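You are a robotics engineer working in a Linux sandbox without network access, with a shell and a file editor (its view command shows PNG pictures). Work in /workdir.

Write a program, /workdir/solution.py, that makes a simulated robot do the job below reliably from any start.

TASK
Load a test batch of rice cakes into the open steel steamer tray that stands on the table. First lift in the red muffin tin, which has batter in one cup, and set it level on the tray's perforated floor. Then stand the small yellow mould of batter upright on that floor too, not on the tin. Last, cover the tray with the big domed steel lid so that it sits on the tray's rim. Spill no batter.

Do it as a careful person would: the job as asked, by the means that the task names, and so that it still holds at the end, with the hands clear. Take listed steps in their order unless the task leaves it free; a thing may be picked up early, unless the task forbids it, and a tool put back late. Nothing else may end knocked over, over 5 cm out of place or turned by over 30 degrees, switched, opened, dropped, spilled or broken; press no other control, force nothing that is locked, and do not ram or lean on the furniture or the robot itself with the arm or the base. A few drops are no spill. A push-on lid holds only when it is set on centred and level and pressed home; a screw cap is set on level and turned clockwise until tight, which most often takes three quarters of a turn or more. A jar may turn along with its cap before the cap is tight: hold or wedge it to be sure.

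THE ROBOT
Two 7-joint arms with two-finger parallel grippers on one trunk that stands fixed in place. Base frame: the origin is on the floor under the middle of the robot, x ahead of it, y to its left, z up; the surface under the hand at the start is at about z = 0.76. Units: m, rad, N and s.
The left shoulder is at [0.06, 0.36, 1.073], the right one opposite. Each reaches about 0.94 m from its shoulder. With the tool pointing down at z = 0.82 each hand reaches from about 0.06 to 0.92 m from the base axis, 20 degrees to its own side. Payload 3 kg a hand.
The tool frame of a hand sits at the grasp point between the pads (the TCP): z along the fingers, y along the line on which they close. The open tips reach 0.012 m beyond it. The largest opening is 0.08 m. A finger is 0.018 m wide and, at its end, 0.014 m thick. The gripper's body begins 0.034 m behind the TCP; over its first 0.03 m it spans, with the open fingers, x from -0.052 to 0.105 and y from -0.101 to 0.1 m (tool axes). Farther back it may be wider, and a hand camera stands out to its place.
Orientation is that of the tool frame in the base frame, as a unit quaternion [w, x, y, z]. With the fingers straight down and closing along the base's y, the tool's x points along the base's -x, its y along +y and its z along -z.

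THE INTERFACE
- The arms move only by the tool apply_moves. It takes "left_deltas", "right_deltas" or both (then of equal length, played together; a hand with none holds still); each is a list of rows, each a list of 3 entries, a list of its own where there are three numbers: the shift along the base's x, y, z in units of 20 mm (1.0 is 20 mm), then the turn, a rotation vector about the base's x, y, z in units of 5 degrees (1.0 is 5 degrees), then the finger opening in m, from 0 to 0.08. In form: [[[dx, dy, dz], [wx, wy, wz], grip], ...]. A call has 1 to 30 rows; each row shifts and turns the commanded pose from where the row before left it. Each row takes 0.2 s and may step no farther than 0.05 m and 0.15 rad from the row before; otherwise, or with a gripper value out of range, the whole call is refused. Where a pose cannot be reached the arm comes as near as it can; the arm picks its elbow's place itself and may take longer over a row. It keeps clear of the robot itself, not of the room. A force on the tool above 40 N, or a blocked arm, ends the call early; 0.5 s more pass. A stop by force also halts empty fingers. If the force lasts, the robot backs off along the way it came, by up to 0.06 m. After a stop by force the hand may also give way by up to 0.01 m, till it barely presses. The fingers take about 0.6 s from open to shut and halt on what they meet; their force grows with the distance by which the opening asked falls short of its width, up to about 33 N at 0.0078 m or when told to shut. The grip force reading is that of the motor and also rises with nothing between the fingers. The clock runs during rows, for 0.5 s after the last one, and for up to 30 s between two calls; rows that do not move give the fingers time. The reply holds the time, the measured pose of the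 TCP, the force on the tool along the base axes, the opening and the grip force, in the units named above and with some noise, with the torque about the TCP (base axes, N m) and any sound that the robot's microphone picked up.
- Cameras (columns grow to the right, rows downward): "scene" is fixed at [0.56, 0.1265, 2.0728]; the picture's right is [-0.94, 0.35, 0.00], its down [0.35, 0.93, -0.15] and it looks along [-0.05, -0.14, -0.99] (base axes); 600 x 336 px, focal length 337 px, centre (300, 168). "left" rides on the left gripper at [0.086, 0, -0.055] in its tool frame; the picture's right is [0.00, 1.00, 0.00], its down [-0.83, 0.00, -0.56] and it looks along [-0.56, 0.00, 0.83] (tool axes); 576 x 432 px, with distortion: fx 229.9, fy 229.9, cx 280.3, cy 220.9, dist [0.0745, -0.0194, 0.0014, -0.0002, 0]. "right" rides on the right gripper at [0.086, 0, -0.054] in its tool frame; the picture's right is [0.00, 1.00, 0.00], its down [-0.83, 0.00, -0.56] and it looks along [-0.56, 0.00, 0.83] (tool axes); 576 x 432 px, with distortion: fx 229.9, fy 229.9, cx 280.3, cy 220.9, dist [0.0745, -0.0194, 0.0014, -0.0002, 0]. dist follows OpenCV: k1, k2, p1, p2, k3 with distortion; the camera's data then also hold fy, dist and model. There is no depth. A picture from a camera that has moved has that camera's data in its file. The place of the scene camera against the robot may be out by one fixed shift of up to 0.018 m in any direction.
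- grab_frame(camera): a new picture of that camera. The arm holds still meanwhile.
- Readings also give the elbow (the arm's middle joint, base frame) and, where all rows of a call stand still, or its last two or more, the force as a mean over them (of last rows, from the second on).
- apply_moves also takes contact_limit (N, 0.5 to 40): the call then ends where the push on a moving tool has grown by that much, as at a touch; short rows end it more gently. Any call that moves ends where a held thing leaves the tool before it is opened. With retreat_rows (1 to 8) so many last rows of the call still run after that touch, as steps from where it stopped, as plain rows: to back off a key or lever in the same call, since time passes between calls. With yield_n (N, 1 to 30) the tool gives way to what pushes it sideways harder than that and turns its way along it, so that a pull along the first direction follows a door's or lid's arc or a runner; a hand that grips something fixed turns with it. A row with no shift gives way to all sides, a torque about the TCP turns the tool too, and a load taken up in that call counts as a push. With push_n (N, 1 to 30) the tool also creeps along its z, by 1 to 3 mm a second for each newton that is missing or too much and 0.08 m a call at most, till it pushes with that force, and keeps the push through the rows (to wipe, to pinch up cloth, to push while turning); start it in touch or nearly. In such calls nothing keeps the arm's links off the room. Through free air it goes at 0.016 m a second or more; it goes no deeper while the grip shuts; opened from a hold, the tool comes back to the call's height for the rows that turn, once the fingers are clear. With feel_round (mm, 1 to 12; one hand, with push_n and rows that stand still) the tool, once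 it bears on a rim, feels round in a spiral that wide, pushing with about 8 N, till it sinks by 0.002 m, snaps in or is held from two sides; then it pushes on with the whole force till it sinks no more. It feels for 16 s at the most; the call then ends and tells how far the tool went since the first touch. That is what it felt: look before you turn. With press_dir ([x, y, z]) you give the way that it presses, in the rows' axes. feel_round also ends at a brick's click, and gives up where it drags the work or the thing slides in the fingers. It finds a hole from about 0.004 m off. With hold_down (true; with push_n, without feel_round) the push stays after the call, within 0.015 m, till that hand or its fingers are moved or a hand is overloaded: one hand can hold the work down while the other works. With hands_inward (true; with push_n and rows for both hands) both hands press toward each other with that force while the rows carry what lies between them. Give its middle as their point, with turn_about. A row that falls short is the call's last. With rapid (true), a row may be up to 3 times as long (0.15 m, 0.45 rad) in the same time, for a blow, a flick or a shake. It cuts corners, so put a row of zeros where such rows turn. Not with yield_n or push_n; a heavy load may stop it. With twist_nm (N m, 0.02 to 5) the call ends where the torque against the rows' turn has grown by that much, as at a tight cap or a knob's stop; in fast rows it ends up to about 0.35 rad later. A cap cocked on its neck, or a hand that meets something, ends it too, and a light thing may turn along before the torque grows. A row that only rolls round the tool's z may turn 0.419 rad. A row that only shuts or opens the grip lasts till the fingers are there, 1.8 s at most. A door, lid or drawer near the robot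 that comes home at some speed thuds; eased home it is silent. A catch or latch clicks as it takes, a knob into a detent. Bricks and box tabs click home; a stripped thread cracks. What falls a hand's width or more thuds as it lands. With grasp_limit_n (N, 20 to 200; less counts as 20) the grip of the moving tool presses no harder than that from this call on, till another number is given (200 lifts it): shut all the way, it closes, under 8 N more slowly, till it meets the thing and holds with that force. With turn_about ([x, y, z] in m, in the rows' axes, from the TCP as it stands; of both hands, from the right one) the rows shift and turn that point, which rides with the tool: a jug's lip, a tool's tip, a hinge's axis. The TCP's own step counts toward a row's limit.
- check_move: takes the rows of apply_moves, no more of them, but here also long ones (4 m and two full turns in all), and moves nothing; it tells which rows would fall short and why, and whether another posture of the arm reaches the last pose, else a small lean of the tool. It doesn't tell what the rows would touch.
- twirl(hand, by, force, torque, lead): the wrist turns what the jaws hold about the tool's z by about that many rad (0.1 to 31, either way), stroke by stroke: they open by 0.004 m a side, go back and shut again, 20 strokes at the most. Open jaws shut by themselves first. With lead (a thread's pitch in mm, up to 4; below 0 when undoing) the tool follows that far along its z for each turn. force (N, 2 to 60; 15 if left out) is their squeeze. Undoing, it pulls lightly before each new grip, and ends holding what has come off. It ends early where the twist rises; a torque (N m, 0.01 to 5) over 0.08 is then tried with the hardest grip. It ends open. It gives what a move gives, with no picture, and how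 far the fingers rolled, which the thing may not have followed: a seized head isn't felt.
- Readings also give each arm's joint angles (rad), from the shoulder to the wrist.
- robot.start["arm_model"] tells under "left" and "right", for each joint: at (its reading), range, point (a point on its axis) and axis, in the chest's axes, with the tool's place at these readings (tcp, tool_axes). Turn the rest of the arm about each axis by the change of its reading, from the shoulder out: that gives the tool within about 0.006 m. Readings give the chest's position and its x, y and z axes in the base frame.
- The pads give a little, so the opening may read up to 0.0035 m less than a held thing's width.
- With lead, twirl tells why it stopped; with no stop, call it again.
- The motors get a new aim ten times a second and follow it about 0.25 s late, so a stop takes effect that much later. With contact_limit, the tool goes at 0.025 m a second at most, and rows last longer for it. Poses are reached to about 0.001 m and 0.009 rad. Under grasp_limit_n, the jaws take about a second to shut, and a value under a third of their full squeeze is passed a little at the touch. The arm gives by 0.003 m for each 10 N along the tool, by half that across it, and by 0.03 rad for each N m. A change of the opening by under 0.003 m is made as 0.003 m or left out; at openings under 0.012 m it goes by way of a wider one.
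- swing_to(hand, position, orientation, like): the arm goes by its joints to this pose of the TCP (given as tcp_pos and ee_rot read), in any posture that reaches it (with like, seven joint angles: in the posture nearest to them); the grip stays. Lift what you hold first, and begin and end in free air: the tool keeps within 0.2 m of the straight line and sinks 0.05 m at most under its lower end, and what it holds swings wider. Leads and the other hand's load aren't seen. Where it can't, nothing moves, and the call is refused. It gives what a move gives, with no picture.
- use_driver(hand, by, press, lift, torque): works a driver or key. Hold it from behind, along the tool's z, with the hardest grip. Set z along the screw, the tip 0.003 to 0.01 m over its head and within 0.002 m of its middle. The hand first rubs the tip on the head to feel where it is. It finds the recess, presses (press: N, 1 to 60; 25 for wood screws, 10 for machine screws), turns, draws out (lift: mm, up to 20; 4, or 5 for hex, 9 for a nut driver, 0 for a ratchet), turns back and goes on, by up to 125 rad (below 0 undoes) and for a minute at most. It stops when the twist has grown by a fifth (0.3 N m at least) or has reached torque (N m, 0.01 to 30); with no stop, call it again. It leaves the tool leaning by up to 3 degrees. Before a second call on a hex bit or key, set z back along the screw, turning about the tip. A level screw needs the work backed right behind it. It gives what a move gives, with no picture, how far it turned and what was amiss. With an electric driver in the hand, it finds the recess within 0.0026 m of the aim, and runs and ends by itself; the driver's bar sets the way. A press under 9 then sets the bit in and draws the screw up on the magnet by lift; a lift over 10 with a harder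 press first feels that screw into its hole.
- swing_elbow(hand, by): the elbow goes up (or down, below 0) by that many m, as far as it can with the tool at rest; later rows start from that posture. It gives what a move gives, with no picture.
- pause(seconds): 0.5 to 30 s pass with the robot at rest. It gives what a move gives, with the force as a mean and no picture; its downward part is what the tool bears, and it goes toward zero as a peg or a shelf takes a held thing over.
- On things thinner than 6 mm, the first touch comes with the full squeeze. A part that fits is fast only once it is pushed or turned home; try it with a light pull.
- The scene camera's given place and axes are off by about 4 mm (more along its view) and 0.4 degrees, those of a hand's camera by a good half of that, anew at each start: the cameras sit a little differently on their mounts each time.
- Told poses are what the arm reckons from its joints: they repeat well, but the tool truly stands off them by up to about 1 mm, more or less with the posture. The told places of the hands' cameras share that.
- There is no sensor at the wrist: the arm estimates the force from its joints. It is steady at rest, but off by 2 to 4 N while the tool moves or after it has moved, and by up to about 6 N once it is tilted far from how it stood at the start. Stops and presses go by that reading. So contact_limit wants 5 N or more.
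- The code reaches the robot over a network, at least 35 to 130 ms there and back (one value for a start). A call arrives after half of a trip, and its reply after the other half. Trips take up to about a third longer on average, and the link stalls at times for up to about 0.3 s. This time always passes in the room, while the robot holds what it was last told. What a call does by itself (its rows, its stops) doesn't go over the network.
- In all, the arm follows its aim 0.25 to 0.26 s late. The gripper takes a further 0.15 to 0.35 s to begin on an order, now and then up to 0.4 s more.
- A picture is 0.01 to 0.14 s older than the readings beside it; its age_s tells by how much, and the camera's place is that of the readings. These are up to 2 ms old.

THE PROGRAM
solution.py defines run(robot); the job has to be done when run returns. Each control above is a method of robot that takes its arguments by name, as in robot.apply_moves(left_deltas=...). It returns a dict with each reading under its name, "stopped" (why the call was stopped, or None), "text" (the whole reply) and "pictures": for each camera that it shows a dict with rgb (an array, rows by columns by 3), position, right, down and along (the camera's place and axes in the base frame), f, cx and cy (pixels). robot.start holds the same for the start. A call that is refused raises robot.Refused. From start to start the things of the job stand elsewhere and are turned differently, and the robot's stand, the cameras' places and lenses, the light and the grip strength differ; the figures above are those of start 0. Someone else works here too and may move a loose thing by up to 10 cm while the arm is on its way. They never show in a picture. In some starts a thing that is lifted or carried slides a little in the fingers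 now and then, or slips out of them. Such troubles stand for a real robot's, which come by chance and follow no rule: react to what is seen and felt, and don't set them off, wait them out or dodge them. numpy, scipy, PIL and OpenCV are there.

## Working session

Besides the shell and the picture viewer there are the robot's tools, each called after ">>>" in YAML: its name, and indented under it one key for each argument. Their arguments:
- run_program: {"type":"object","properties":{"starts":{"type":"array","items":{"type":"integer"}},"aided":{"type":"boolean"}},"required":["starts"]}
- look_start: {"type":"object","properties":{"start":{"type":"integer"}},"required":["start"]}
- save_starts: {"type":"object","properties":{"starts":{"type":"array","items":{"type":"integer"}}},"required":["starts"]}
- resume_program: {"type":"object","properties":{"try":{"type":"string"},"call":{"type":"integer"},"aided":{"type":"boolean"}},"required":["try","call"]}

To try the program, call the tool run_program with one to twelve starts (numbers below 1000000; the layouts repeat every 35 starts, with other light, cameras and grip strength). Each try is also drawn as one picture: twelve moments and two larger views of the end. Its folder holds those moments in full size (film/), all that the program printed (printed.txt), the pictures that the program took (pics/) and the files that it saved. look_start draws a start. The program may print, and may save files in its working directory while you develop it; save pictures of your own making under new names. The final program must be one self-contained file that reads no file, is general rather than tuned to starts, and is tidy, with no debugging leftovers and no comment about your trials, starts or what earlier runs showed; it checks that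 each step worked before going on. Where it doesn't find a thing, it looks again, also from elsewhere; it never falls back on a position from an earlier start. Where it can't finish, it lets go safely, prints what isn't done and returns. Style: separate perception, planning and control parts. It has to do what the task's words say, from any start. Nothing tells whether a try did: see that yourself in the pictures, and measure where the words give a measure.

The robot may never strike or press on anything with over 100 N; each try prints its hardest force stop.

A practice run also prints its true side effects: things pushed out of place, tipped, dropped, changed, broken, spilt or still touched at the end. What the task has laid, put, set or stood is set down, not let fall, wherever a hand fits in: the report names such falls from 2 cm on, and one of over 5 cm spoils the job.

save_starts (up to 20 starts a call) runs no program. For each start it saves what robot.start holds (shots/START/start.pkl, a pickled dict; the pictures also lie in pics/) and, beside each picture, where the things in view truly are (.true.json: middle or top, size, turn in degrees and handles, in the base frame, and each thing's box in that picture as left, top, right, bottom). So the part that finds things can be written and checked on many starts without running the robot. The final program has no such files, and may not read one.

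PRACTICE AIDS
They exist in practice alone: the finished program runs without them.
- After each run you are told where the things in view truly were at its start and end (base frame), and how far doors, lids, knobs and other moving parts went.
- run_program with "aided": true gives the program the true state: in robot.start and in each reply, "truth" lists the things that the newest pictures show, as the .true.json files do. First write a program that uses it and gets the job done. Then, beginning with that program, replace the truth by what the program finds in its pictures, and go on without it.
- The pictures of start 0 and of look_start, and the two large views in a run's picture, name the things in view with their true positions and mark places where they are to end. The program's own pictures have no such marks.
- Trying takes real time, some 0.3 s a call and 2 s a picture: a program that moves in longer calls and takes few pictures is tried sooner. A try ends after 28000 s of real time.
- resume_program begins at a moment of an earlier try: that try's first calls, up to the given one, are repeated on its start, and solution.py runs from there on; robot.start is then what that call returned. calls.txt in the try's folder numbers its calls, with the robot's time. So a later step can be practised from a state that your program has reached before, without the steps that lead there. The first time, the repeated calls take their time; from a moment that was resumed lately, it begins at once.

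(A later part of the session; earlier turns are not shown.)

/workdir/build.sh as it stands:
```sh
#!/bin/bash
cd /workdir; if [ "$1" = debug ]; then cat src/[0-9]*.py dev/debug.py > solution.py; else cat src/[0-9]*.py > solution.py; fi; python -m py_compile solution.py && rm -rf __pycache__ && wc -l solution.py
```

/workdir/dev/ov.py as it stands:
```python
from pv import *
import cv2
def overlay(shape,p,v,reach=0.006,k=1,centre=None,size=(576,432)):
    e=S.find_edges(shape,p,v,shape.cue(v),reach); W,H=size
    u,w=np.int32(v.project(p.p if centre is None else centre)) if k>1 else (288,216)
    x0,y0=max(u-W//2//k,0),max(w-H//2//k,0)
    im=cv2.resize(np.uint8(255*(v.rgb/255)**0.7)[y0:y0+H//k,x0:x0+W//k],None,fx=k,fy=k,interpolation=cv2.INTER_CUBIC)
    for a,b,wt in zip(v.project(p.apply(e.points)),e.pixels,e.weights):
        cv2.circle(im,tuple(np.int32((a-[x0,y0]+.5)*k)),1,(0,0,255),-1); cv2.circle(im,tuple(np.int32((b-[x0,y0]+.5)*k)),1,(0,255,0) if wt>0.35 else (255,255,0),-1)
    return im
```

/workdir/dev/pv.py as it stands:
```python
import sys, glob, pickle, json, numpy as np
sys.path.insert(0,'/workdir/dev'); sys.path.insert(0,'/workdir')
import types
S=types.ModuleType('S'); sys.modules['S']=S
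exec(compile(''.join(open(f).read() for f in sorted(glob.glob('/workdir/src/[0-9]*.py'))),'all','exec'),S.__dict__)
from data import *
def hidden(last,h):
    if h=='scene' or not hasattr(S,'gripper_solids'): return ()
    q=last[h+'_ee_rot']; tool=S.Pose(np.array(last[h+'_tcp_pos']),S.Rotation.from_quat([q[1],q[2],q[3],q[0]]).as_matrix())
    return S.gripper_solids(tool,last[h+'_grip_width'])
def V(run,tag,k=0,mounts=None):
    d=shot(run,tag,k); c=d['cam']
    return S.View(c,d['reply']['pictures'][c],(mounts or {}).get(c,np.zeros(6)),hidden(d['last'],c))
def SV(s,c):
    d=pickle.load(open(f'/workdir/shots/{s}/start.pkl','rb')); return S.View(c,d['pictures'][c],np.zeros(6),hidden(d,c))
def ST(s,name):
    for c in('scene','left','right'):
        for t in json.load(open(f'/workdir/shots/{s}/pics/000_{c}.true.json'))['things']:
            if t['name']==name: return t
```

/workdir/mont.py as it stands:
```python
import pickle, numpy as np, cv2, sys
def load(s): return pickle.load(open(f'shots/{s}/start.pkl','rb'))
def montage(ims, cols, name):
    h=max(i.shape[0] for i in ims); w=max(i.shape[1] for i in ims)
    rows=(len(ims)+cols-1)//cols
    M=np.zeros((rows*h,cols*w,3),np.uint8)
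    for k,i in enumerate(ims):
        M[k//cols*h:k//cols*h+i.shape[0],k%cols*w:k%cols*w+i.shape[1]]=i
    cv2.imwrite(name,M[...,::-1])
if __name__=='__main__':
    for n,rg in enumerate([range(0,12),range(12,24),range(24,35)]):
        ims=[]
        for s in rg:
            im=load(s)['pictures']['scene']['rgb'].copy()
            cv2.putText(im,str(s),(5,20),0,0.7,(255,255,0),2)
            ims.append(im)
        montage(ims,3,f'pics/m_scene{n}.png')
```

View /workdir/runs/029_start2243/film.png

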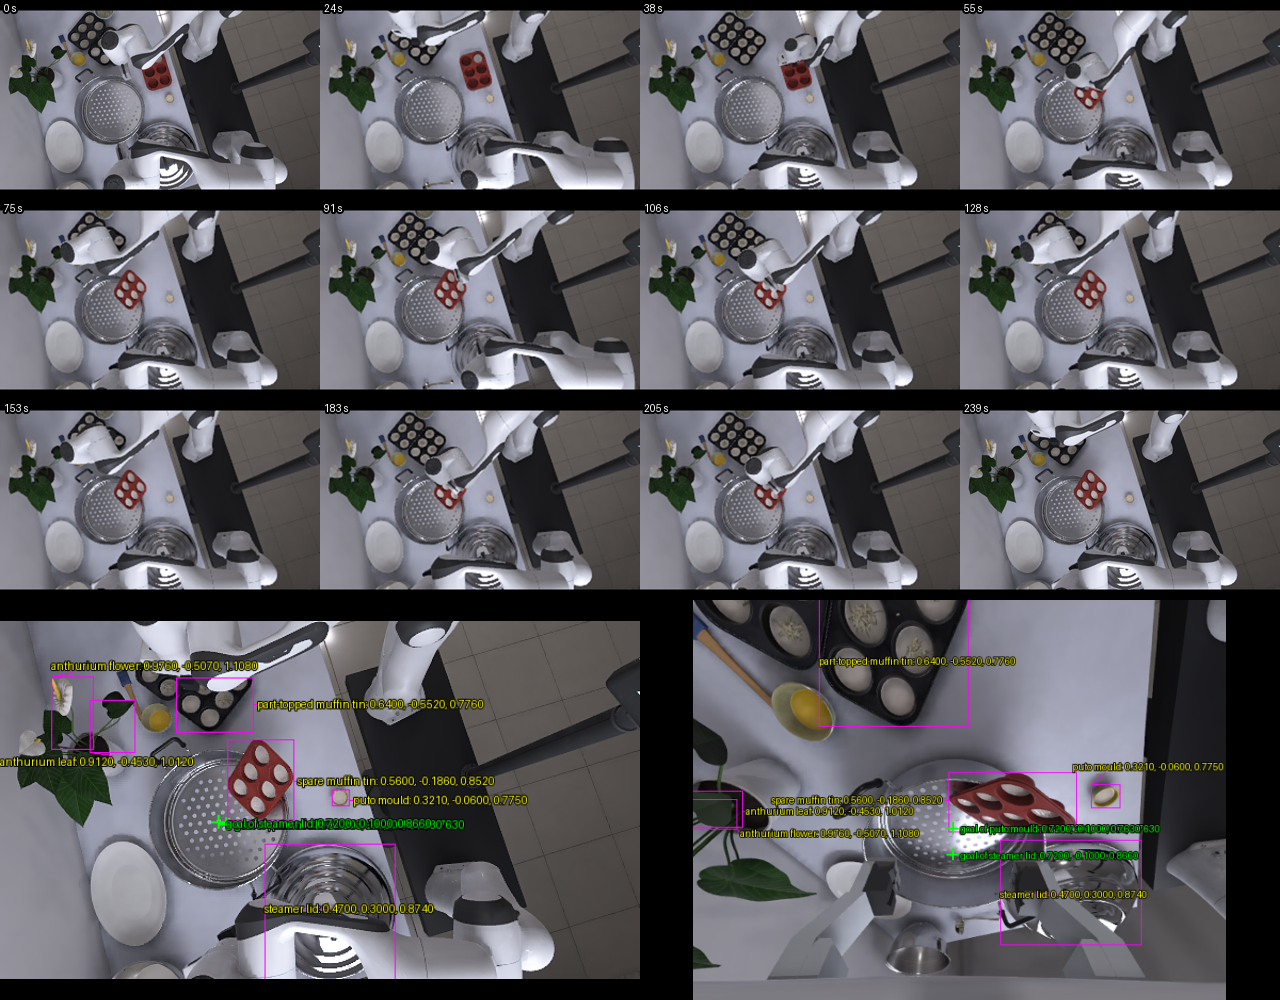

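```bash
cd /workdir && cat runs/029_start2243/calls.txt | cut -c1-220 | sed -n 20,80p; ls runs/029_start2243/pics | grep png | tr '\n' ' '
```

```text
20 31.2 s grab_frame
21 32.3 s check_move
22 35.7 s apply_moves
23 35.8 s grab_frame
24 37.7 s apply_moves
25 37.8 s grab_frame
26 39.7 s apply_moves
27 42.1 s apply_moves
28 43.8 s apply_moves
29 46.4 s apply_moves
30 49.4 s apply_moves
31 51.1 s apply_moves
32 51.9 s apply_moves
33 53.3 s apply_moves
34 54.9 s apply_moves
35 56.1 s apply_moves
36 58.0 s apply_moves
37 60.8 s apply_moves
38 60.9 s grab_frame
39 65.9 s apply_moves
40 65.9 s grab_frame
41 69.5 s apply_moves
42 69.6 s grab_frame
43 74.8 s apply_moves
44 74.8 s grab_frame
45 75.8 s check_move
46 77.3 s apply_moves
47 77.4 s grab_frame
48 79.1 s apply_moves
49 80.5 s apply_moves
50 81.5 s apply_moves
51 83.2 s apply_moves
52 86.0 s apply_moves
53 86.0 s grab_frame
54 91.2 s apply_moves
55 91.2 s grab_frame
56 94.8 s apply_moves
57 94.8 s grab_frame
58 100.0 s apply_moves
59 100.1 s grab_frame
60 101.2 s check_move
61 102.8 s apply_moves
62 102.8 s grab_frame
63 104.3 s apply_moves
64 105.9 s apply_moves
65 107.0 s apply_moves
66 108.7 s apply_moves
67 111.5 s apply_moves
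68 111.6 s grab_frame
69 117.0 s apply_moves
70 117.1 s grab_frame
71 120.8 s apply_moves
72 120.9 s grab_frame
73 126.3 s apply_moves
74 126.4 s grab_frame
75 127.5 s check_move
76 129.1 s apply_moves
77 129.2 s grab_frame
78 131.0 s apply_moves
79 132.3 s apply_moves
80 133.5 s apply_moves
000_left.png 000_right.png 000_scene.png 002_right.png 004_right.png 007_right.png 010_left.png 013_left.png 015_left.png 016_right.png 019_left.png 021_right.png 024_left.png 027_right.png 030_right.png 047_right.png 050_left.png 052_right.png 055_left.png 058_right.png 066_right.png 069_left.png 071_right.png 074_left.png 077_right.png 085_right.png 087_left.png 090_right.png 092_left.png 096_right.png 103_right.png 106_left.png 108_right.png 111_left.png 114_right.png 121_right.png 123_left.png 126_right.png 128_left.png 131_right.png 138_right.png 141_left.png 143_right.png 145_left.png 149_right.png 155_right.png 158_left.png 160_right.png 162_left.png 166_right.png 
```

```bash
cd /workdir && python - <<'E'
import cv2,sys
from mont import montage
d='runs/029_start2243/pics/'
ims=[]
for n in ['030_right','047_right','050_left','052_right','055_left','058_right']:
    im=cv2.imread(d+n+'.png')[...,::-1].copy(); cv2.putText(im,n,(5,20),0,0.7,(255,255,0),2); ims.append(im)
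montage(ims,3,'pics/t2243.png')
E
ls runs/029_start2243 runs/029_start2243/film; ls dev; cat dev/debug.py
```

```text
runs/029_start2243:
calls.txt
film
film.png
pics
printed.txt
solution.py

runs/029_start2243/film:
00_0s.png
01_24s.png
02_38s.png
03_55s.png
04_75s.png
05_91s.png
06_106s.png
07_128s.png
08_153s.png
09_183s.png
10_205s.png
11_239s.png
base.py
cam.py
data.py
debug.py
dv.py
e1.py
e10.py
e11.py
e12.py
e13.py
e14.py
e15.py
e16.py
e2.py
e3.py
e4.py
e5.py
e6.py
e7.py
e8.py
e9.py
ed.py
final_v1.py
force.py
force2.py
kin.py
m21.py
ov.py
probe.py
pv.py
rep.py
slide.py
sol_019.py
sol_027.py
src_v1
src_v2
t1.py
t2.py
t3.py
t4.py
t5.py
t6.py
t7.py
t8.py
t9.py
x1.py
x2.py
x3.py
x4.py
x5.py
x6.py
x7.py
x8.py


# ======== DEBUG (not part of the final program) ========
import pickle as _pk, sys as _sys
_run=run
_LOG=open('log.txt','w'); _print=print
def print(*a):
    _print(*a,file=_LOG,flush=True)
    if a and str(a[0])[:1]!=' ': _print(*[str(x)[:150] for x in a])
class _Spy:
    def __init__(s,r): s.r=r; s.start=r.start; s.Refused=r.Refused; s.n=0; s.seen=set(); s.truth={}; s.last=r.start; s.note(r.start)
    def note(s,rep):
        for t in rep.get('truth') or []:
            if t['name'] not in('spare muffin tin','puto mould','steamer lid','upper steamer tray') or (t['name'].startswith('upper') and 'top' not in t):
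                if t['name'] not in s.seen: s.seen.add(t['name']); print('      OTHER',t)
                continue
            key=(t.get('centre') or t.get('top'),t.get('tilt'),t.get('handles'))
            old=s.truth.get(t['name'])
            if old is None or old[0]!=key:
                s.truth[t['name']]=(key,t)
                print('      TRUTH',t['name'][-5:],key,t['yaw'])
    def __getattr__(s,name):
        def f(**kw):
            rep=getattr(s.r,name)(**kw)
            if name=='grab_frame':
                s.n+=1; fr=_sys._getframe(1); tag=[]
                while fr and fr.f_code.co_name!='run': tag.append(fr.f_code.co_name); fr=fr.f_back
                tag='.'.join(t for t in tag[::-1] if t[0]!='<' and t not in('look','view_from','attempt'))
                print('   PIC',s.n,kw['camera'],tag); s.note(rep)
                _pk.dump(dict(tag=tag,cam=kw['camera'],last={k:v for k,v in s.last.items() if k not in('pictures','text','arm_model')},reply=rep,mounts={h:_JOB[0].arms[h].mount_error for h in SHOULDERS},tray=None if _JOB[0].tray is None else (_JOB[0].tray.p,_JOB[0].tray.R),truth={k:v[1] for k,v in s.truth.items()}),open(f'{s.n:02d}_{tag}.pkl','wb'))
            elif name=='check_move': print('   CHECK',list(kw),rep['text'][:200])
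            else:
                s.last=rep; s.note(rep); h='left' if 'left_deltas' in kw or kw.get('hand')=='left' else 'right'
                print(f"   {rep['clock']:.1f} {h[0]} {name if name!='apply_moves' else len(kw[h+'_deltas'])}",rep[h+'_tcp_pos'],'w',rep[h+'_grip_width'],'F',rep[h+'_contact_force'],'q',np.round(rep[h+'_joint angles'],1).tolist(),(rep['stopped'] or '')[:90])
            return rep
        return f
_JOB=[]; _SPY=[]
_init=Job.__init__
def _ji(s,r): _init(s,r); _JOB.append(s)
Job.__init__=_ji
def _fmt(p,name):
    if p is None: return 'None'
    t=_SPY[0].truth.get(name); e=''
    if t:
        t=t[1]; q=np.array(t['handles'][0] if name=='steamer lid' else [*(t.get('centre') or t['top'])[:2],t['foot_top_z'][0] if 'foot_top_z' in t else 0.76]); e=f' ERR {np.round((p.p-q)*1000,1).tolist()}'
        if name=='steamer lid':
            sk=q+(np.array(t['centre'])-q)*0.218/0.1045; e+=f' skirtERR {np.round((skirt_middle(p)-sk)[:2]*1000,1).tolist()}'
    return f'{np.round(p.p,4).tolist()} yaw {np.degrees(p.yaw):.1f} tilt {np.degrees(p.tilt):.2f} up {np.round(np.degrees(p.R[:2,2]),2).tolist()}{e}'
_fo=fit_outline
def fit_outline(shape,guess,views,*a,**k):
    f=_fo(shape,guess,views,*a,**k); n={id(TIN_SHAPE):'spare muffin tin',id(MOULD_SHAPE):'puto mould',id(LID_SHAPE):'steamer lid'}[id(shape)]
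    print('      FIT',n[-5:],len(views),f'sup {f.support:.2f}',_fmt(f.pose,n)); return f
_ft=find_tray
def find_tray(v,*a):
    s=_ft(v,*a); print('      TRAY',s and len(s.holes),_fmt(s and s.pose,'upper steamer tray')); return s
_cal=calibrate
def calibrate(ss):
    t,m=_cal(ss); print('      CAL',_fmt(t,'upper steamer tray'),{k:np.round(v*1000,1).tolist() for k,v in m.items()}); return t,m
_fr=find_rim
def find_rim(v,n):
    p=_fr(v,n); b=_JOB[0].rim_bias.get(v.name,0); print('      RIM',v.name,_fmt(None if p is None else Pose.level(p-b),'upper steamer tray')); return p
_fm=find_moved_tray
def find_moved_tray(v,t,b):
    p=_fm(v,t,b)
    if p is not None: print('While watching: MOVED',_fmt(p,'upper steamer tray'))
    return p
_th=turn_to_handles
def turn_to_handles(t,vs):
    p=_th(t,vs); print('      HANDLES',round(np.degrees(p.yaw))); return p
_ms=measure_slide
def measure_slide(p,v):
    s=_ms(p,v); t=_SPY[0].truth.get('steamer lid'); print('      SLIDE',round(s*1000,1),t and round((p.p[2]-t[1]['handles'][0][2])*1000,1)); return s
_sl=spot_lid
def spot_lid(v,t):
    p=_sl(v,t); print('      SPOTLID',_fmt(p,'steamer lid')); return p
def run(robot):
    _SPY.append(_Spy(robot)); _run(_SPY[0])
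```

View /workdir/pics/t2243.png

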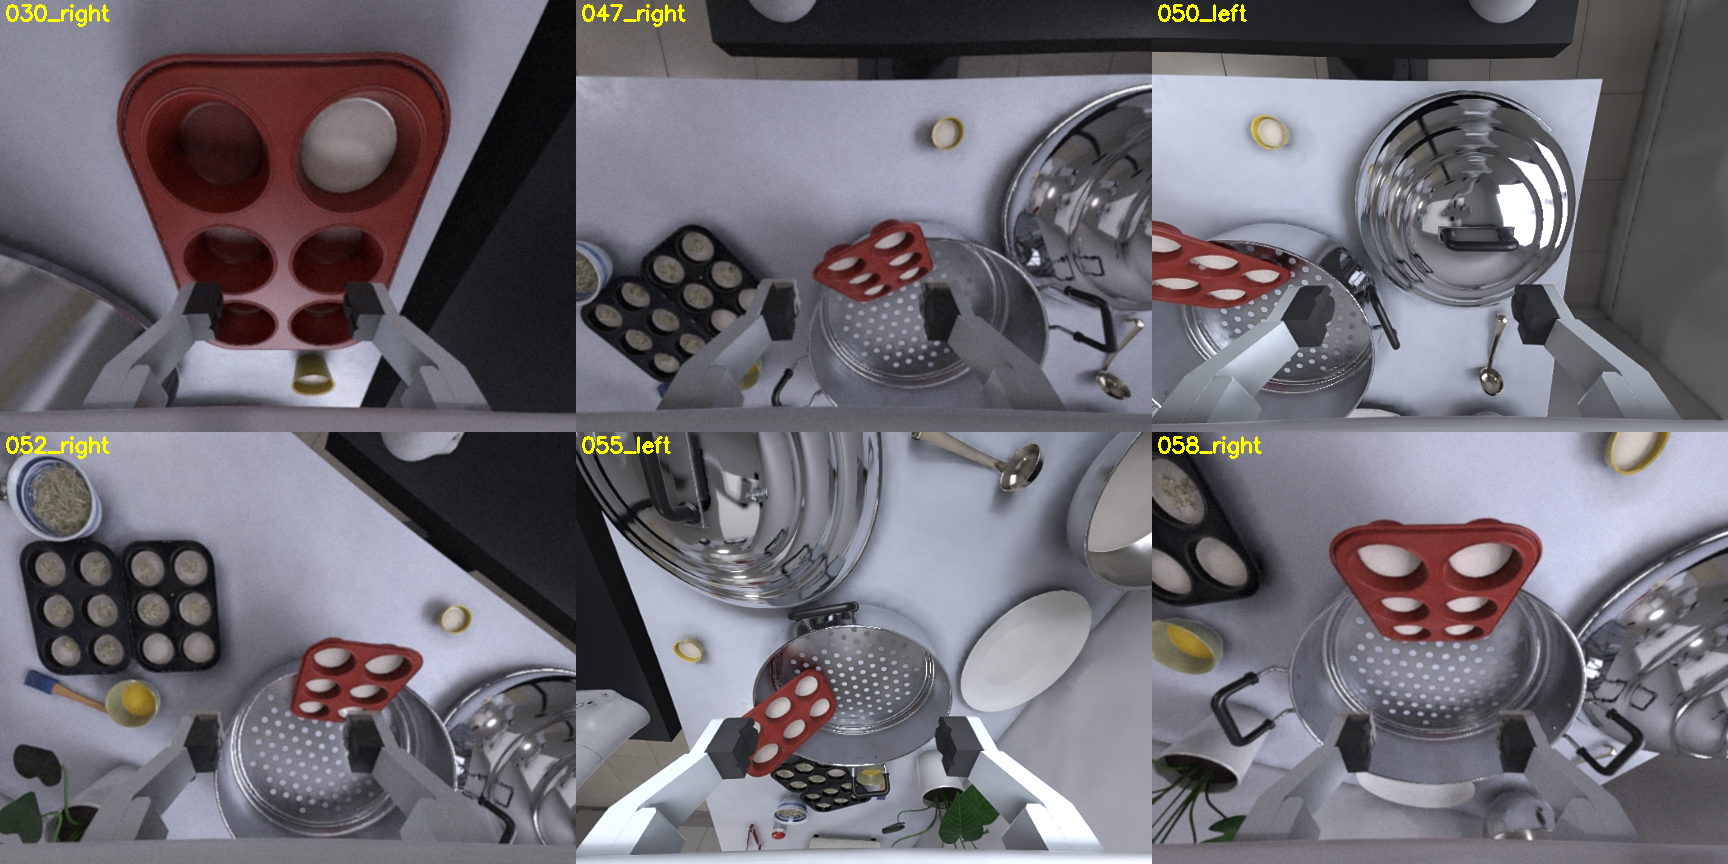

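```bash
cd /workdir && cp solution.py dev/final_v2.py && cp -r src dev/src_v3 && ./build.sh debug && python - <<'E'
import cv2
d='runs/029_start2243/pics/'
im=cv2.imread(d+'058_right.png')[60:240,150:430]
im2=cv2.imread(d+'052_right.png')[170:350,240:520]
import numpy as np
cv2.imwrite('pics/z2243.png',cv2.resize(np.hstack([im,im2]),None,fx=2.6,fy=2.6,interpolation=cv2.INTER_CUBIC))
E
grep -l -i "tipped\|leaning" runs/*/printed.txt 2>/dev/null | head; grep -H "tin on the tray.*slipped" runs/*/printed.txt | cut -c1-150
```

```text
1516 solution.py
runs/017_start14/printed.txt:While setting the tin on the tray's floor: it slipped out of the fingers.
runs/019_start23/printed.txt:While setting the tin on the tray's floor: it slipped out of the fingers.
runs/019_start23/printed.txt:While setting the tin on the tray's floor: it slipped out of the fingers.
runs/019_start27/printed.txt:While setting the tin on the tray's floor: it slipped out of the fingers.
runs/019_start27/printed.txt:While setting the tin on the tray's floor: it slipped out of the fingers.
runs/019_start27/printed.txt:While setting the tin on the tray's floor: it slipped out of the fingers.
runs/020_start27/printed.txt:While setting the tin on the tray's floor: it slipped out of the fingers.
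runs/029_start2243/printed.txt:While setting the tin on the tray's floor: it slipped out of the fingers.
```

View /workdir/pics/z2243.png

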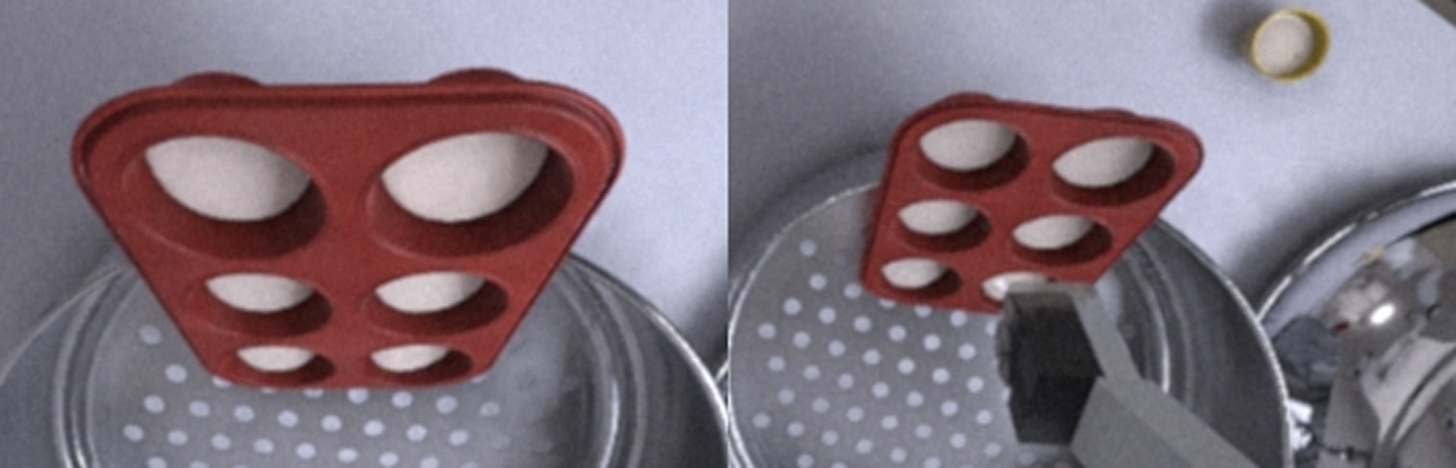

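>>> run_program:
  starts: [2243]
  aided: true

```text
start 2243: the program ran to its end; ended at 169 s after 99 calls; force stops 0; side effects: none; picture: runs/030_start2243/film.png
truly, at the start (base frame, m): spare muffin tin middle [0.36, -0.28, 0.776], turned 0.0 degrees; upper steamer tray top [0.72, -0.1, 0.763], turned -70.0 degrees; puto mould middle [0.321, -0.06, 0.775], turned 157.0 degrees; steamer lid middle [0.47, 0.3, 0.874], turned -90.0 degrees; rim of the upper steamer tray top [0.72, -0.1, 0.866], turned -78.0 degrees; upper steamer tray middle [0.72, -0.1, 0.85], turned -70.0 degrees
truly, at the end (base frame, m): steamer lid middle [0.721, -0.099, 0.984], turned -34.0 degrees; anthurium leaf middle [0.912, -0.453, 1.012], turned to 0.1 degrees (shut -25.0, open 35.0); anthurium flower middle [0.976, -0.507, 1.108], turned to 0.0 degrees (shut -25.0, open 35.0); part-topped muffin tin middle [0.64, -0.552, 0.776], turned 127.0 degrees
truly, parts that move: anthurium leaf turns from -25 (shut) to 35 (open) degrees: 0.1 at the start, 0.1 to 0.1 on the way, 0.1 at the end; anthurium leaf turns from -25 (shut) to 35 (open) degrees: 0 at the start, 0 to 0 on the way, 0 at the end; anthurium leaf turns from -25 (shut) to 35 (open) degrees: 0 at the start, 0 to 0 on the way, 0 at the end; anthurium flower turns from -25 (shut) to 35 (open) degrees: -0 at the start, -0 to -0 on the way, -0 at the end; anthurium leaf turns from -25 (shut) to 35 (open) degrees: 0.1 at the start, 0.1 to 0.1 on the way, 0.1 at the end; anthurium leaf turns from -25 (shut) to 35 (open) degrees: 0.1 at the start, 0.1 to 0.1 on the way, 0.1 at the end; anthurium flower turns from -25 (shut) to 35 (open) degrees: 0 at the start, 0 to 0 on the way, 0 at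 the end; anthurium leaf turns from -25 (shut) to 35 (open) degrees: 0.1 at the start, 0.1 to 0.1 on the way, 0.1 at the end
Done: the tin and the mould stand in the tray, and the lid sits on its rim.
```

```bash
cd /workdir && python dev/rep.py 030; grep -n "" runs/030_start2243/log.txt | sed -n '/pick_up/,/set_down/p' | cut -c1-200 | head -40; python dev/rep.py 017_start14 019_start2 020_start27 | cut -c1-260; cat dev/slide.py
```

```text
030_start2243 t=168.7 tinw=[0.0304, 0.0258] cal=[1.0, 0.3, -0.0] lid:0.83 lid:0.83 lid:0.87 lid:0.83 trayMoved=[0.0, 0.0] | n tin [13, -31] z0.779 t0 | mould [-36, 101] z0.778 t0 | r lid [1, 1] z0.984 t0
45:   PIC 11 right load.pick_up.look_again.see
46:      FIT n tin 1 sup 1.00 [0.3613, -0.2795, 0.7596] yaw 89.9 tilt 0.00 up [0.0, 0.0] ERR [1.3, 0.5, -0.4]
47:   37.3 r 4 [0.3609, -0.3253, 0.8672] w 0.056 F [-0.6, 1.5, 1.0] q [0.0, -0.3, 0.1, 3.0, 0.1, 0.4, -1.5] 
48:   PIC 12 right load.pick_up.look_again.see
49:      FIT n tin 1 sup 0.98 [0.3609, -0.2788, 0.7599] yaw 90.0 tilt 0.00 up [0.0, 0.0] ERR [0.9, 1.2, -0.1]
50:   39.5 r 4 [0.3608, -0.2779, 0.8116] w 0.056 F [-0.5, -1.5, 0.9] q [0.0, 0.0, 0.2, 3.0, -0.0, 0.1, -1.3] 
51:   41.9 r 9 [0.3615, -0.2797, 0.7767] w 0.056 F [-1.0, 4.2, 0.8] q [0.2, 0.2, 0.0, 2.9, -0.2, -0.0, -1.1] 
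52:      TRUTH n tin ([0.361, -0.28, 0.776], 0, None) 0.0
53:   43.7 r 1 [0.3613, -0.2798, 0.7767] w 0.0304 F [-0.9, 3.0, 0.2] q [0.2, 0.2, 0.0, 2.9, -0.2, -0.0, -1.1] 
54:      TRUTH n tin ([0.361, -0.279, 0.935], 1, None) 0.0
55:   46.3 r 10 [0.3608, -0.2788, 0.9358] w 0.0304 F [0.4, 0.3, -5.1] q [0.0, -0.5, 0.3, 3.0, 0.2, 0.7, -1.5] 
56:      TRUTH n tin ([0.733, -0.13, 0.924], 0, None) -70.0
57:      OTHER {'name': 'butter bowl', 'centre': [0.857, -0.513, 0.782], 'size': [0.106, 0.103, 0.045], 'yaw': -90.0, 'tilt': 0, 'foot_top_z': [0.76, 0.805]}
58:      OTHER {'name': 'serving platter', 'centre': [1.105, 0.045, 0.774], 'size': [0.36, 0.246, 0.028], 'yaw': -88.0, 'tilt': 0, 'foot_top_z': [0.76, 0.788]}
59:      OTHER {'name': "anthurium's soil", 'centre': [1.065, -0.425, 0.871], 'moves': 'slides', 'axis': [0.0, 0.0, 1.0], 'now': -0.0, 'shut_open': [0.0, 0.001]}
60:   51.7 r 24 [0.7329, -0.1298, 0.9351] w 0.0258 F [-0.1, 0.6, -5.1] q [0.1, 0.7, 0.2, 1.5, -0.2, 1.0, 0.1] 
61:   52.5 l 1 [0.6619, 0.2291, 1.1963] w 0.08 F [0.9, 0.0, 0.3] q [0.1, 0.2, 0.1, 1.5, -0.0, 1.4, -1.2] 
62:   PIC 13 left load.set_down.follow_tray
85:   PIC 17 right load.pick_up.look_again.see
86:      FIT mould 1 sup 1.00 [0.3224, -0.0607, 0.76] yaw -0.0 tilt 0.00 up [0.0, 0.0] ERR [1.4, -0.7, 0.0]
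87:   78.6 r 5 [0.3221, -0.0604, 0.838] w 0.0796 F [-1.0, -0.4, 1.3] q [0.5, 0.1, 0.3, 2.7, -0.1, 0.3, -0.9] 
88:   PIC 18 right load.pick_up.look_again.see
89:      FIT mould 1 sup 1.00 [0.3215, -0.0593, 0.7601] yaw -0.0 tilt 0.00 up [0.0, 0.0] ERR [0.5, 0.7, 0.1]
90:   81.2 r 2 [0.3225, -0.0595, 0.8134] w 0.0796 F [-1.0, 0.6, 0.7] q [0.5, 0.2, 0.3, 2.7, -0.2, 0.3, -0.8] 
91:   83.6 r 9 [0.3216, -0.0597, 0.7783] w 0.0796 F [0.2, 1.1, 0.9] q [0.6, 0.3, 0.2, 2.7, -0.3, 0.2, -0.7] 
92:      TRUTH mould ([0.322, -0.06, 0.775], 0, None) 156.0
93:   85.3 r 1 [0.3217, -0.0595, 0.7784] w 0.054 F [0.3, -0.4, 0.6] q [0.6, 0.3, 0.2, 2.7, -0.3, 0.2, -0.7] 
94:      TRUTH mould ([0.321, -0.06, 0.934], 0, None) 157.0
95:   87.9 r 10 [0.3208, -0.0597, 0.9373] w 0.054 F [-0.7, 1.5, -2.2] q [0.5, -0.2, 0.4, 2.7, 0.1, 0.7, -1.1] 
96:      TRUTH mould ([0.685, 0.001, 0.934], 1, None) 161.0
97:      OTHER {'name': 'sauce ladle', 'centre': [0.82, 0.39, 0.79], 'size': [0.201, 0.056, 0.059], 'yaw': -6.0, 'tilt': 0, 'foot_top_z': [0.76, 0.819], 'handles': [[0.782, 0.395, 0.779]]}
98:   92.8 r 22 [0.6845, 0.002, 0.9376] w 0.054 F [-1.5, 0.1, -0.1] q [0.4, 0.7, 0.2, 1.4, -0.2, 1.0, -1.3] 
99:      TRUTH mould ([0.685, 0.001, 0.933], 1, None) 161.0
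100:   93.6 l 1 [0.6621, 0.2292, 1.1957] w 0.08 F [-0.2, -0.9, 1.0] q [0.1, 0.2, 0.1, 1.5, -0.0, 1.4, -1.2] 
101:   PIC 19 left load.set_down.follow_tray
017_start14 t=221.3 tinw=[0.0314, 0.0276] cal=[0.4, 0.1, -0.0] short short short short short short short short trayMoved=[2.0, 2.0] | n tin [-204, -94] z0.896 t19 | mould [-417, 108] z0.775 t0 | r lid [-261, 392] z0.874 t0
      119.5 While setting the tin on the tray's floor: the right arm fell short.
      145.6 l STOP at [0.543, -0.1529, 0.9351] w0.0 held thing left the tool; the commanded pose is now the
      145.6 While setting the tin on the tray's floor: it slipped out of the fingers.
      158.0 While setting the tin on the tray's floor: the right arm fell short.
      171.8 While setting the tin on the tray's floor: the left arm fell short.
      181.7 While setting the tin on the tray's floor: the right arm fell short.
      193.1 While setting the tin on the tray's floor: the left arm fell short.
      202.6 While setting the tin on the tray's floor: the right arm fell short.
      214.6 While setting the tin on the tray's floor: the left arm fell short.
      221.3 Not done: setting the tin on the tray's floor; standing the mould on the tray's floor; covering the tray with the lid.
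019_start23 t=231.2 tinw=[0.0304, 0.0265, 0.0242] cal=[0.1, -1.1, -0.0]  trayMoved=[0.0, 0.0] | n tin [12, -32] z0.779 t0 | mould [-51, 98] z0.778 t0 | r lid [-3, 2] z0.984 t0
      45.9 r STOP at [0.4094, -0.2301, 0.842] w0.0 held thing left the tool; the commanded pose is now the
      45.9 While setting the tin on the tray's floor: it slipped out of the fingers.
      80.1 r STOP at [0.4092, -0.2313, 0.8587] w0.0 held thing left the tool; the commanded pose is now the
      80.1 While setting the tin on the tray's floor: it slipped out of the fingers.
019_start24 t=162.9 tinw=[0.03, 0.0274, 0.0251] cal=[0.5, -0.6, -0.0] rimNone trayMoved=[0.0, 0.0] | n tin [-14, -41] z0.779 t0 | mould [-67, 87] z0.778 t0 | r lid [-2, 0] z0.984 t0
019_start27 t=319.0 tinw=[0.031, 0.0293] cal=[0.4, -0.9, -0.0] lid:0.8 trayMoved=[0.0, 0.0] | n tin [12, -31] z0.779 t0 | mould [-36, 102] z0.778 t0 | r lid [2, -7] z0.984 t0
      52.6 r STOP at [0.3603, -0.3792, 0.8506] w0.0 held thing left the tool; the commanded pose is now the
      52.6 While setting the tin on the tray's floor: it slipped out of the fingers.
      89.7 r STOP at [0.3598, -0.3784, 0.8868] w0.0 held thing left the tool; the commanded pose is now the
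      89.7 While setting the tin on the tray's floor: it slipped out of the fingers.
      123.3 r STOP at [0.3603, -0.3768, 0.8199] w0.0 held thing left the tool; the commanded pose is now the
      123.3 While setting the tin on the tray's floor: it slipped out of the fingers.
      240.5 l STOP at [0.4695, 0.2012, 1.0069] w0.0 eld thing left the tool; the commanded pose is now the 
      240.5 While covering the tray with the lid: it slipped out of the fingers.
019_start28 t=176.1 tinw=[0.0304] cal=[0.2, -0.4, -0.0]  trayMoved=[0.0, 0.0] | n tin [12, -32] z0.779 t0 | mould [-50, 97] z0.778 t0 | r lid [1, 2] z0.984 t0
020_start27 t=197.0 tinw=[0.0304, 0.0253] cal=[0.4, -1.4, -0.0] short trayMoved=[0.0, 0.0] | n tin [12, -32] z0.779 t0 | mould [-36, 100] z0.778 t0 | r lid [0, -2] z0.984 t0
      47.5 r STOP at [0.3598, -0.3809, 0.8367] w0.0 held thing left the tool; the commanded pose is now the
      47.5 While setting the tin on the tray's floor: it slipped out of the fingers.
import sys,re,glob
for run in sorted(sum((glob.glob(f'/workdir/runs/{a}*') for a in sys.argv[1:]),[])):
    try: L=open(run+'/log.txt').read().split('\n')
    except: continue
    T={}; seqs=[]; cur=None
    for l in L:
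        if 'TRUTH' in l:
            k=l.strip()[6:11]
            try: v=eval(l.strip()[11:].rsplit(')',1)[0]+')')
            except: continue
            T[k]=(v[2][0][2] if k=='r lid' and v[2] else v[0][2],v[1])
        m=re.match(r'\s+([\d.]+) ([lr]) (\S+) \[(.*?)\] w ([\d.]+) F',l)
        if m:
            w=float(m[5]); z=float(m[4].split(',')[2]); h=m[2]
            k='r lid' if 0.006<w<0.016 else 'n tin' if 0.016<w<0.04 else 'mould' if 0.04<w<0.0585 and abs(w-0.056)>0.0006 else None
            if cur and cur['h']!=h: continue
            if cur is None and k and k in T: cur=dict(h=h,k=k,o=z-T[k][0],s=[]); seqs.append(cur)
            elif cur and (w<0.006 or abs(w-cur.get('w',w))>0.004 and w>cur.get('w',0)): cur['s'].append('OUT' if w<0.006 else ''); cur=None; continue
            if cur: cur['w']=w; cur['s'].append((round((z-T[cur['k']][0]-cur['o'])*1000),round(w*1000,1)))
    for c in seqs:
        s=c['s']
        if 'OUT' in s or max(abs(x[0]) for x in s if isinstance(x,tuple))>2:
            print(run.split('/')[-1],c['k'][-5:],' '.join(x if isinstance(x,str) else (f'{x[0]}' if c['k']=='r lid' else f'{x[0]}/{x[1]}') for x in s))
```

```bash
cd /workdir && python dev/slide.py 01 02 03 | cut -c1-200
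```

```text
017_start14 n tin 0/31.4 83/27.6 OUT
018_start14 n tin 0/29.5 2/29.5 2/29.5 7/27.4 7/27.4 7/27.3 
018_start14 r lid 0 1 0 0 8 8 8 8 8 8 
019_start19 r lid 0 0 0 4 5 5 5 5 5 
019_start23 n tin 0/30.4 OUT
019_start23 n tin 0/30.4 OUT
019_start23 n tin 0/30.8 0/30.8 8/26.5 10/26.5 15/24.2 15/24.2 
019_start23 mould 0/55.0 1/54.6 0/54.6 0/54.6 -5/51.5 
019_start23 r lid 0 0 0 1 13 14 14 14 13 13 
019_start24 n tin 0/30.0 6/27.4 10/25.1 10/25.4 10/25.1 10/25.1 
019_start24 mould 0/54.1 -2/52.1 -2/51.8 -3/51.8 -5/49.5 
019_start24 r lid 0 0 5 5 12 12 12 12 12 
019_start27 n tin 0/31.0 OUT
019_start27 n tin 0/30.7 OUT
019_start27 n tin 0/30.3 OUT
019_start27 n tin 0/30.4 0/30.4 3/29.3 3/29.3 3/29.1 
019_start27 r lid 0 OUT
019_start27 r lid 0 0 0 0 6 6 6 6 6 6 
019_start7 n tin 0/29.4 0/29.4 8/25.4 9/25.4 9/25.1 9/25.1 
019_start7 r lid 0 0 0 0 7 6 7 6 7 7 
020_start27 n tin 0/30.4 OUT
020_start27 n tin 0/30.7 0/30.7 13/25.3 12/25.3 12/25.3 12/25.3 
020_start27 r lid 0 0 0 0 6 6 6 7 7 6 
020_start7 n tin 0/30.0 1/30.0 8/26.5 8/26.5 8/26.5 8/26.5 
020_start7 r lid 0 0 0 0 10 10 10 10 10 
022_start1050 n tin 0/30.3 0/30.0 1/30.0 4/28.1 6/27.8 6/27.8 
022_start1050 r lid 0 OUT
022_start1206 n tin 0/30.4 0/30.4 3/28.6 4/28.6 4/28.4 4/28.4 
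022_start1206 mould 0/53.0 -1/53.0 -2/50.8 -3/50.8 -6/49.1 
022_start1206 r lid 0 0 0 0 5 4 5 5 4 4 
023_start26 n tin 0/30.8 0/30.6 0/30.6 3/29.5 3/29.5 
023_start26 r lid 0 OUT
023_start26 r lid 0 0 0 0 1 1 4 3 4 4 
023_start32 n tin 0/30.4 0/30.4 11/25.4 11/25.2 11/25.2 11/25.2 
023_start32 r lid 0 0 0 0 12 12 12 12 12 12 
023_start33 n tin 0/30.2 0/30.2 5/27.3 5/27.3 5/27.3 6/27.3 
023_start33 mould 0/53.3 1/53.6 -1/52.5 -1/52.0 -4/49.4 
023_start33 r lid 0 1 0 6 10 OUT
023_start49 r lid 0 0 0 0 5 5 6 5 6 5 
025_start23 n tin 0/30.4 7/26.9 14/23.8 15/23.8 15/23.8 15/23.8 
025_start23 mould 0/55.0 0/55.0 0/54.6 0/54.6 -4/52.3 
025_start23 r lid 0 0 -1 0 0 OUT
025_start23 r lid 0 0 0 0 1 OUT
025_start23 r lid 0 1 1 0 1 OUT
025_start23 r lid 0 OUT
025_start23 r lid 0 0 0 1 1 OUT
025_start23 r lid 0 1 1 1 1 OUT
025_start33 n tin 0/30.4 0/30.4 0/30.4 2/29.1 9/25.7 9/25.7 9/25.7 9/25.7 
025_start33 r lid 0 OUT
025_start33 r lid 0 1 0 OUT
027_start23 n tin 0/30.0 0/30.0 7/26.9 14/24.2 14/23.8 14/23.8 
028_start0 n tin 0/30.3 0/30.3 4/28.6 4/28.6 6/27.5 6/27.5 
028_start24 n tin 0/30.4 0/30.4 4/28.4 3/28.4 4/28.4 
028_start24 mould 0/54.5 0/54.1 0/54.1 -1/54.1 -4/51.8 
028_start24 r lid 0 0 OUT
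030_start2243 n tin 0/30.4 0/30.4 10/25.8 11/25.8 11/25.6 11/25.6 
```

>>> resume_program:
  try: "runs/029_start2243"
  call: 36
  aided: true

```text
start 2243: the program ran to its end; ended at 307 s after 139 calls; force stops 0; side effects: tin spare tipped; spare muffin tin was let fall 3 cm into its place; picture: runs/031_start2243/film.png
truly, at the start (base frame, m): spare muffin tin middle [0.36, -0.28, 0.776], turned 0.0 degrees; upper steamer tray top [0.72, -0.1, 0.763], turned -70.0 degrees; puto mould middle [0.321, -0.06, 0.775], turned 157.0 degrees; steamer lid middle [0.47, 0.3, 0.874], turned -90.0 degrees; rim of the upper steamer tray top [0.72, -0.1, 0.866], turned -78.0 degrees; upper steamer tray middle [0.72, -0.1, 0.85], turned -70.0 degrees
truly, at the end (base frame, m): spare muffin tin middle [0.56, -0.186, 0.852], turned -62.0 degrees; upper steamer tray top [0.72, -0.1, 0.763], turned -70.0 degrees; puto mould middle [0.321, -0.06, 0.775], turned 157.0 degrees; steamer lid middle [0.47, 0.3, 0.874], turned -90.0 degrees; rim of the upper steamer tray top [0.72, -0.1, 0.866], turned -78.0 degrees; anthurium leaf middle [0.912, -0.453, 1.012], turned to 0.1 degrees (shut -25.0, open 35.0); anthurium flower middle [0.976, -0.507, 1.108], turned to 0.0 degrees (shut -25.0, open 35.0); part-topped muffin tin middle [0.64, -0.552, 0.776], turned 127.0 degrees
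truly, parts that move: anthurium leaf turns from -25 (shut) to 35 (open) degrees: 0.1 at the start, 0.1 to 0.1 on the way, 0.1 at the end; anthurium leaf turns from -25 (shut) to 35 (open) degrees: 0 at the start, 0 to 0 on the way, 0 at the end; anthurium leaf turns from -25 (shut) to 35 (open) degrees: 0 at the start, 0 to 0 on the way, 0 at the end; anthurium flower turns from -25 (shut) to 35 (open) degrees: -0 at the start, -0 to -0 on the way, -0 at the end; anthurium leaf turns from -25 (shut) to 35 (open) degrees: 0.1 at the start, 0.1 to 0.1 on the way, 0.1 at the end; anthurium leaf turns from -25 (shut) to 35 (open) degrees: 0.1 at the start, 0.1 to 0.1 on the way, 0.1 at the end; anthurium flower turns from -25 (shut) to 35 (open) degrees: 0 at the start, 0 to 0 on the way, 0 at the end; anthurium leaf turns from -25 (shut) to 35 (open) degrees: 0.1 at the start, 0.1 to 0.1 on the way, 0.1 at the end
While setting the tin on the tray's floor: the tin is not where it was expected.
While setting the tin on the tray's floor: the tin is not where it was expected.
While setting the tin on the tray's floor: the tin is not where it was expected.
While setting the tin on the tray's floor: the tin is not where it was expected.
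While setting the tin on the tray's floor: the tin is not where it was expected.
While setting the tin on the tray's floor: the tin is not where it was expected.
While setting the tin on the tray's floor: the tin is not where it was expected.
While setting the tin on the tray's floor: the tin is not where it was expected.
Not done: setting the tin on the tray's floor; standing the mould on the tray's floor; covering the tray with the lid.
```

```bash
cd /workdir && cat dev/force.py dev/force2.py; cat dev/ed.py; cat dev/dv.py | head -50
```

```text
_ms2=measure_slide; _once=set()
def measure_slide(p,v):
    s=_ms2(p,v)
    if 'lid' not in _once: _once.add('lid'); return 0.02
    return s
_pu=Job.pick_up
def _pu2(s,dish,arm,tr):
    r=_pu(s,dish,arm,tr)
    if dish.name not in _once: _once.add(dish.name); raise Setback('forced regrip')
    return r
Job.pick_up=_pu2

_once=set()
_bl=Job.bring_lid
def _bl2(s,arm,w,lid):
    _bl(s,arm,w,lid)
    if _once: return
    _once.add(1)
    if s.tray.p[0]>0.75:
        arm.opening=0.03; arm.apply(arm.rows([arm.pose]*3)); arm.opening=0.0
        raise Setback('forced drop')
    s.lid_aim+=np.array([0.009,-0.008,0]) if s.tray.p[1]>-0.15 else np.array([-0.011,0.0,0])
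Job.bring_lid=_bl2
def sub(p,pairs):
    p='/workdir/'+p; s=open(p).read()
    for a,b in pairs:
        assert s.count(a)==1,(p,a,s.count(a))
        s=s.replace(a,b)
    open(p,'w').write(s)
def between(p,a,b,new):
    p='/workdir/'+p; s=open(p).read(); i=s.index(a); j=s.index(b,i) if b else len(s)
    open(p,'w').write(s[:i]+new+s[j:])
from pv import *
from ov import overlay
import cv2
def load(run,n): return pickle.load(open(glob.glob(f'/workdir/runs/{run}/{n:02d}_*.pkl')[0],'rb'))
def DV(run,n,hide=True,mounts=None):
    d=load(run,n); c=d['cam']; return S.View(c,d['reply']['pictures'][c],(mounts or d['mounts'])[c],hidden(d['last'],c) if hide else ())
def tool(run,n,h):
    last=load(run,n)['last']; q=last[h+'_ee_rot']; return S.Pose(np.array(last[h+'_tcp_pos']),S.Rotation.from_quat([q[1],q[2],q[3],q[0]]).as_matrix())
def lidtruth(run,n):
    t=load(run,n)['truth']['steamer lid']; return S.Pose.level(t['handles'][0],np.radians(t['yaw']))
```

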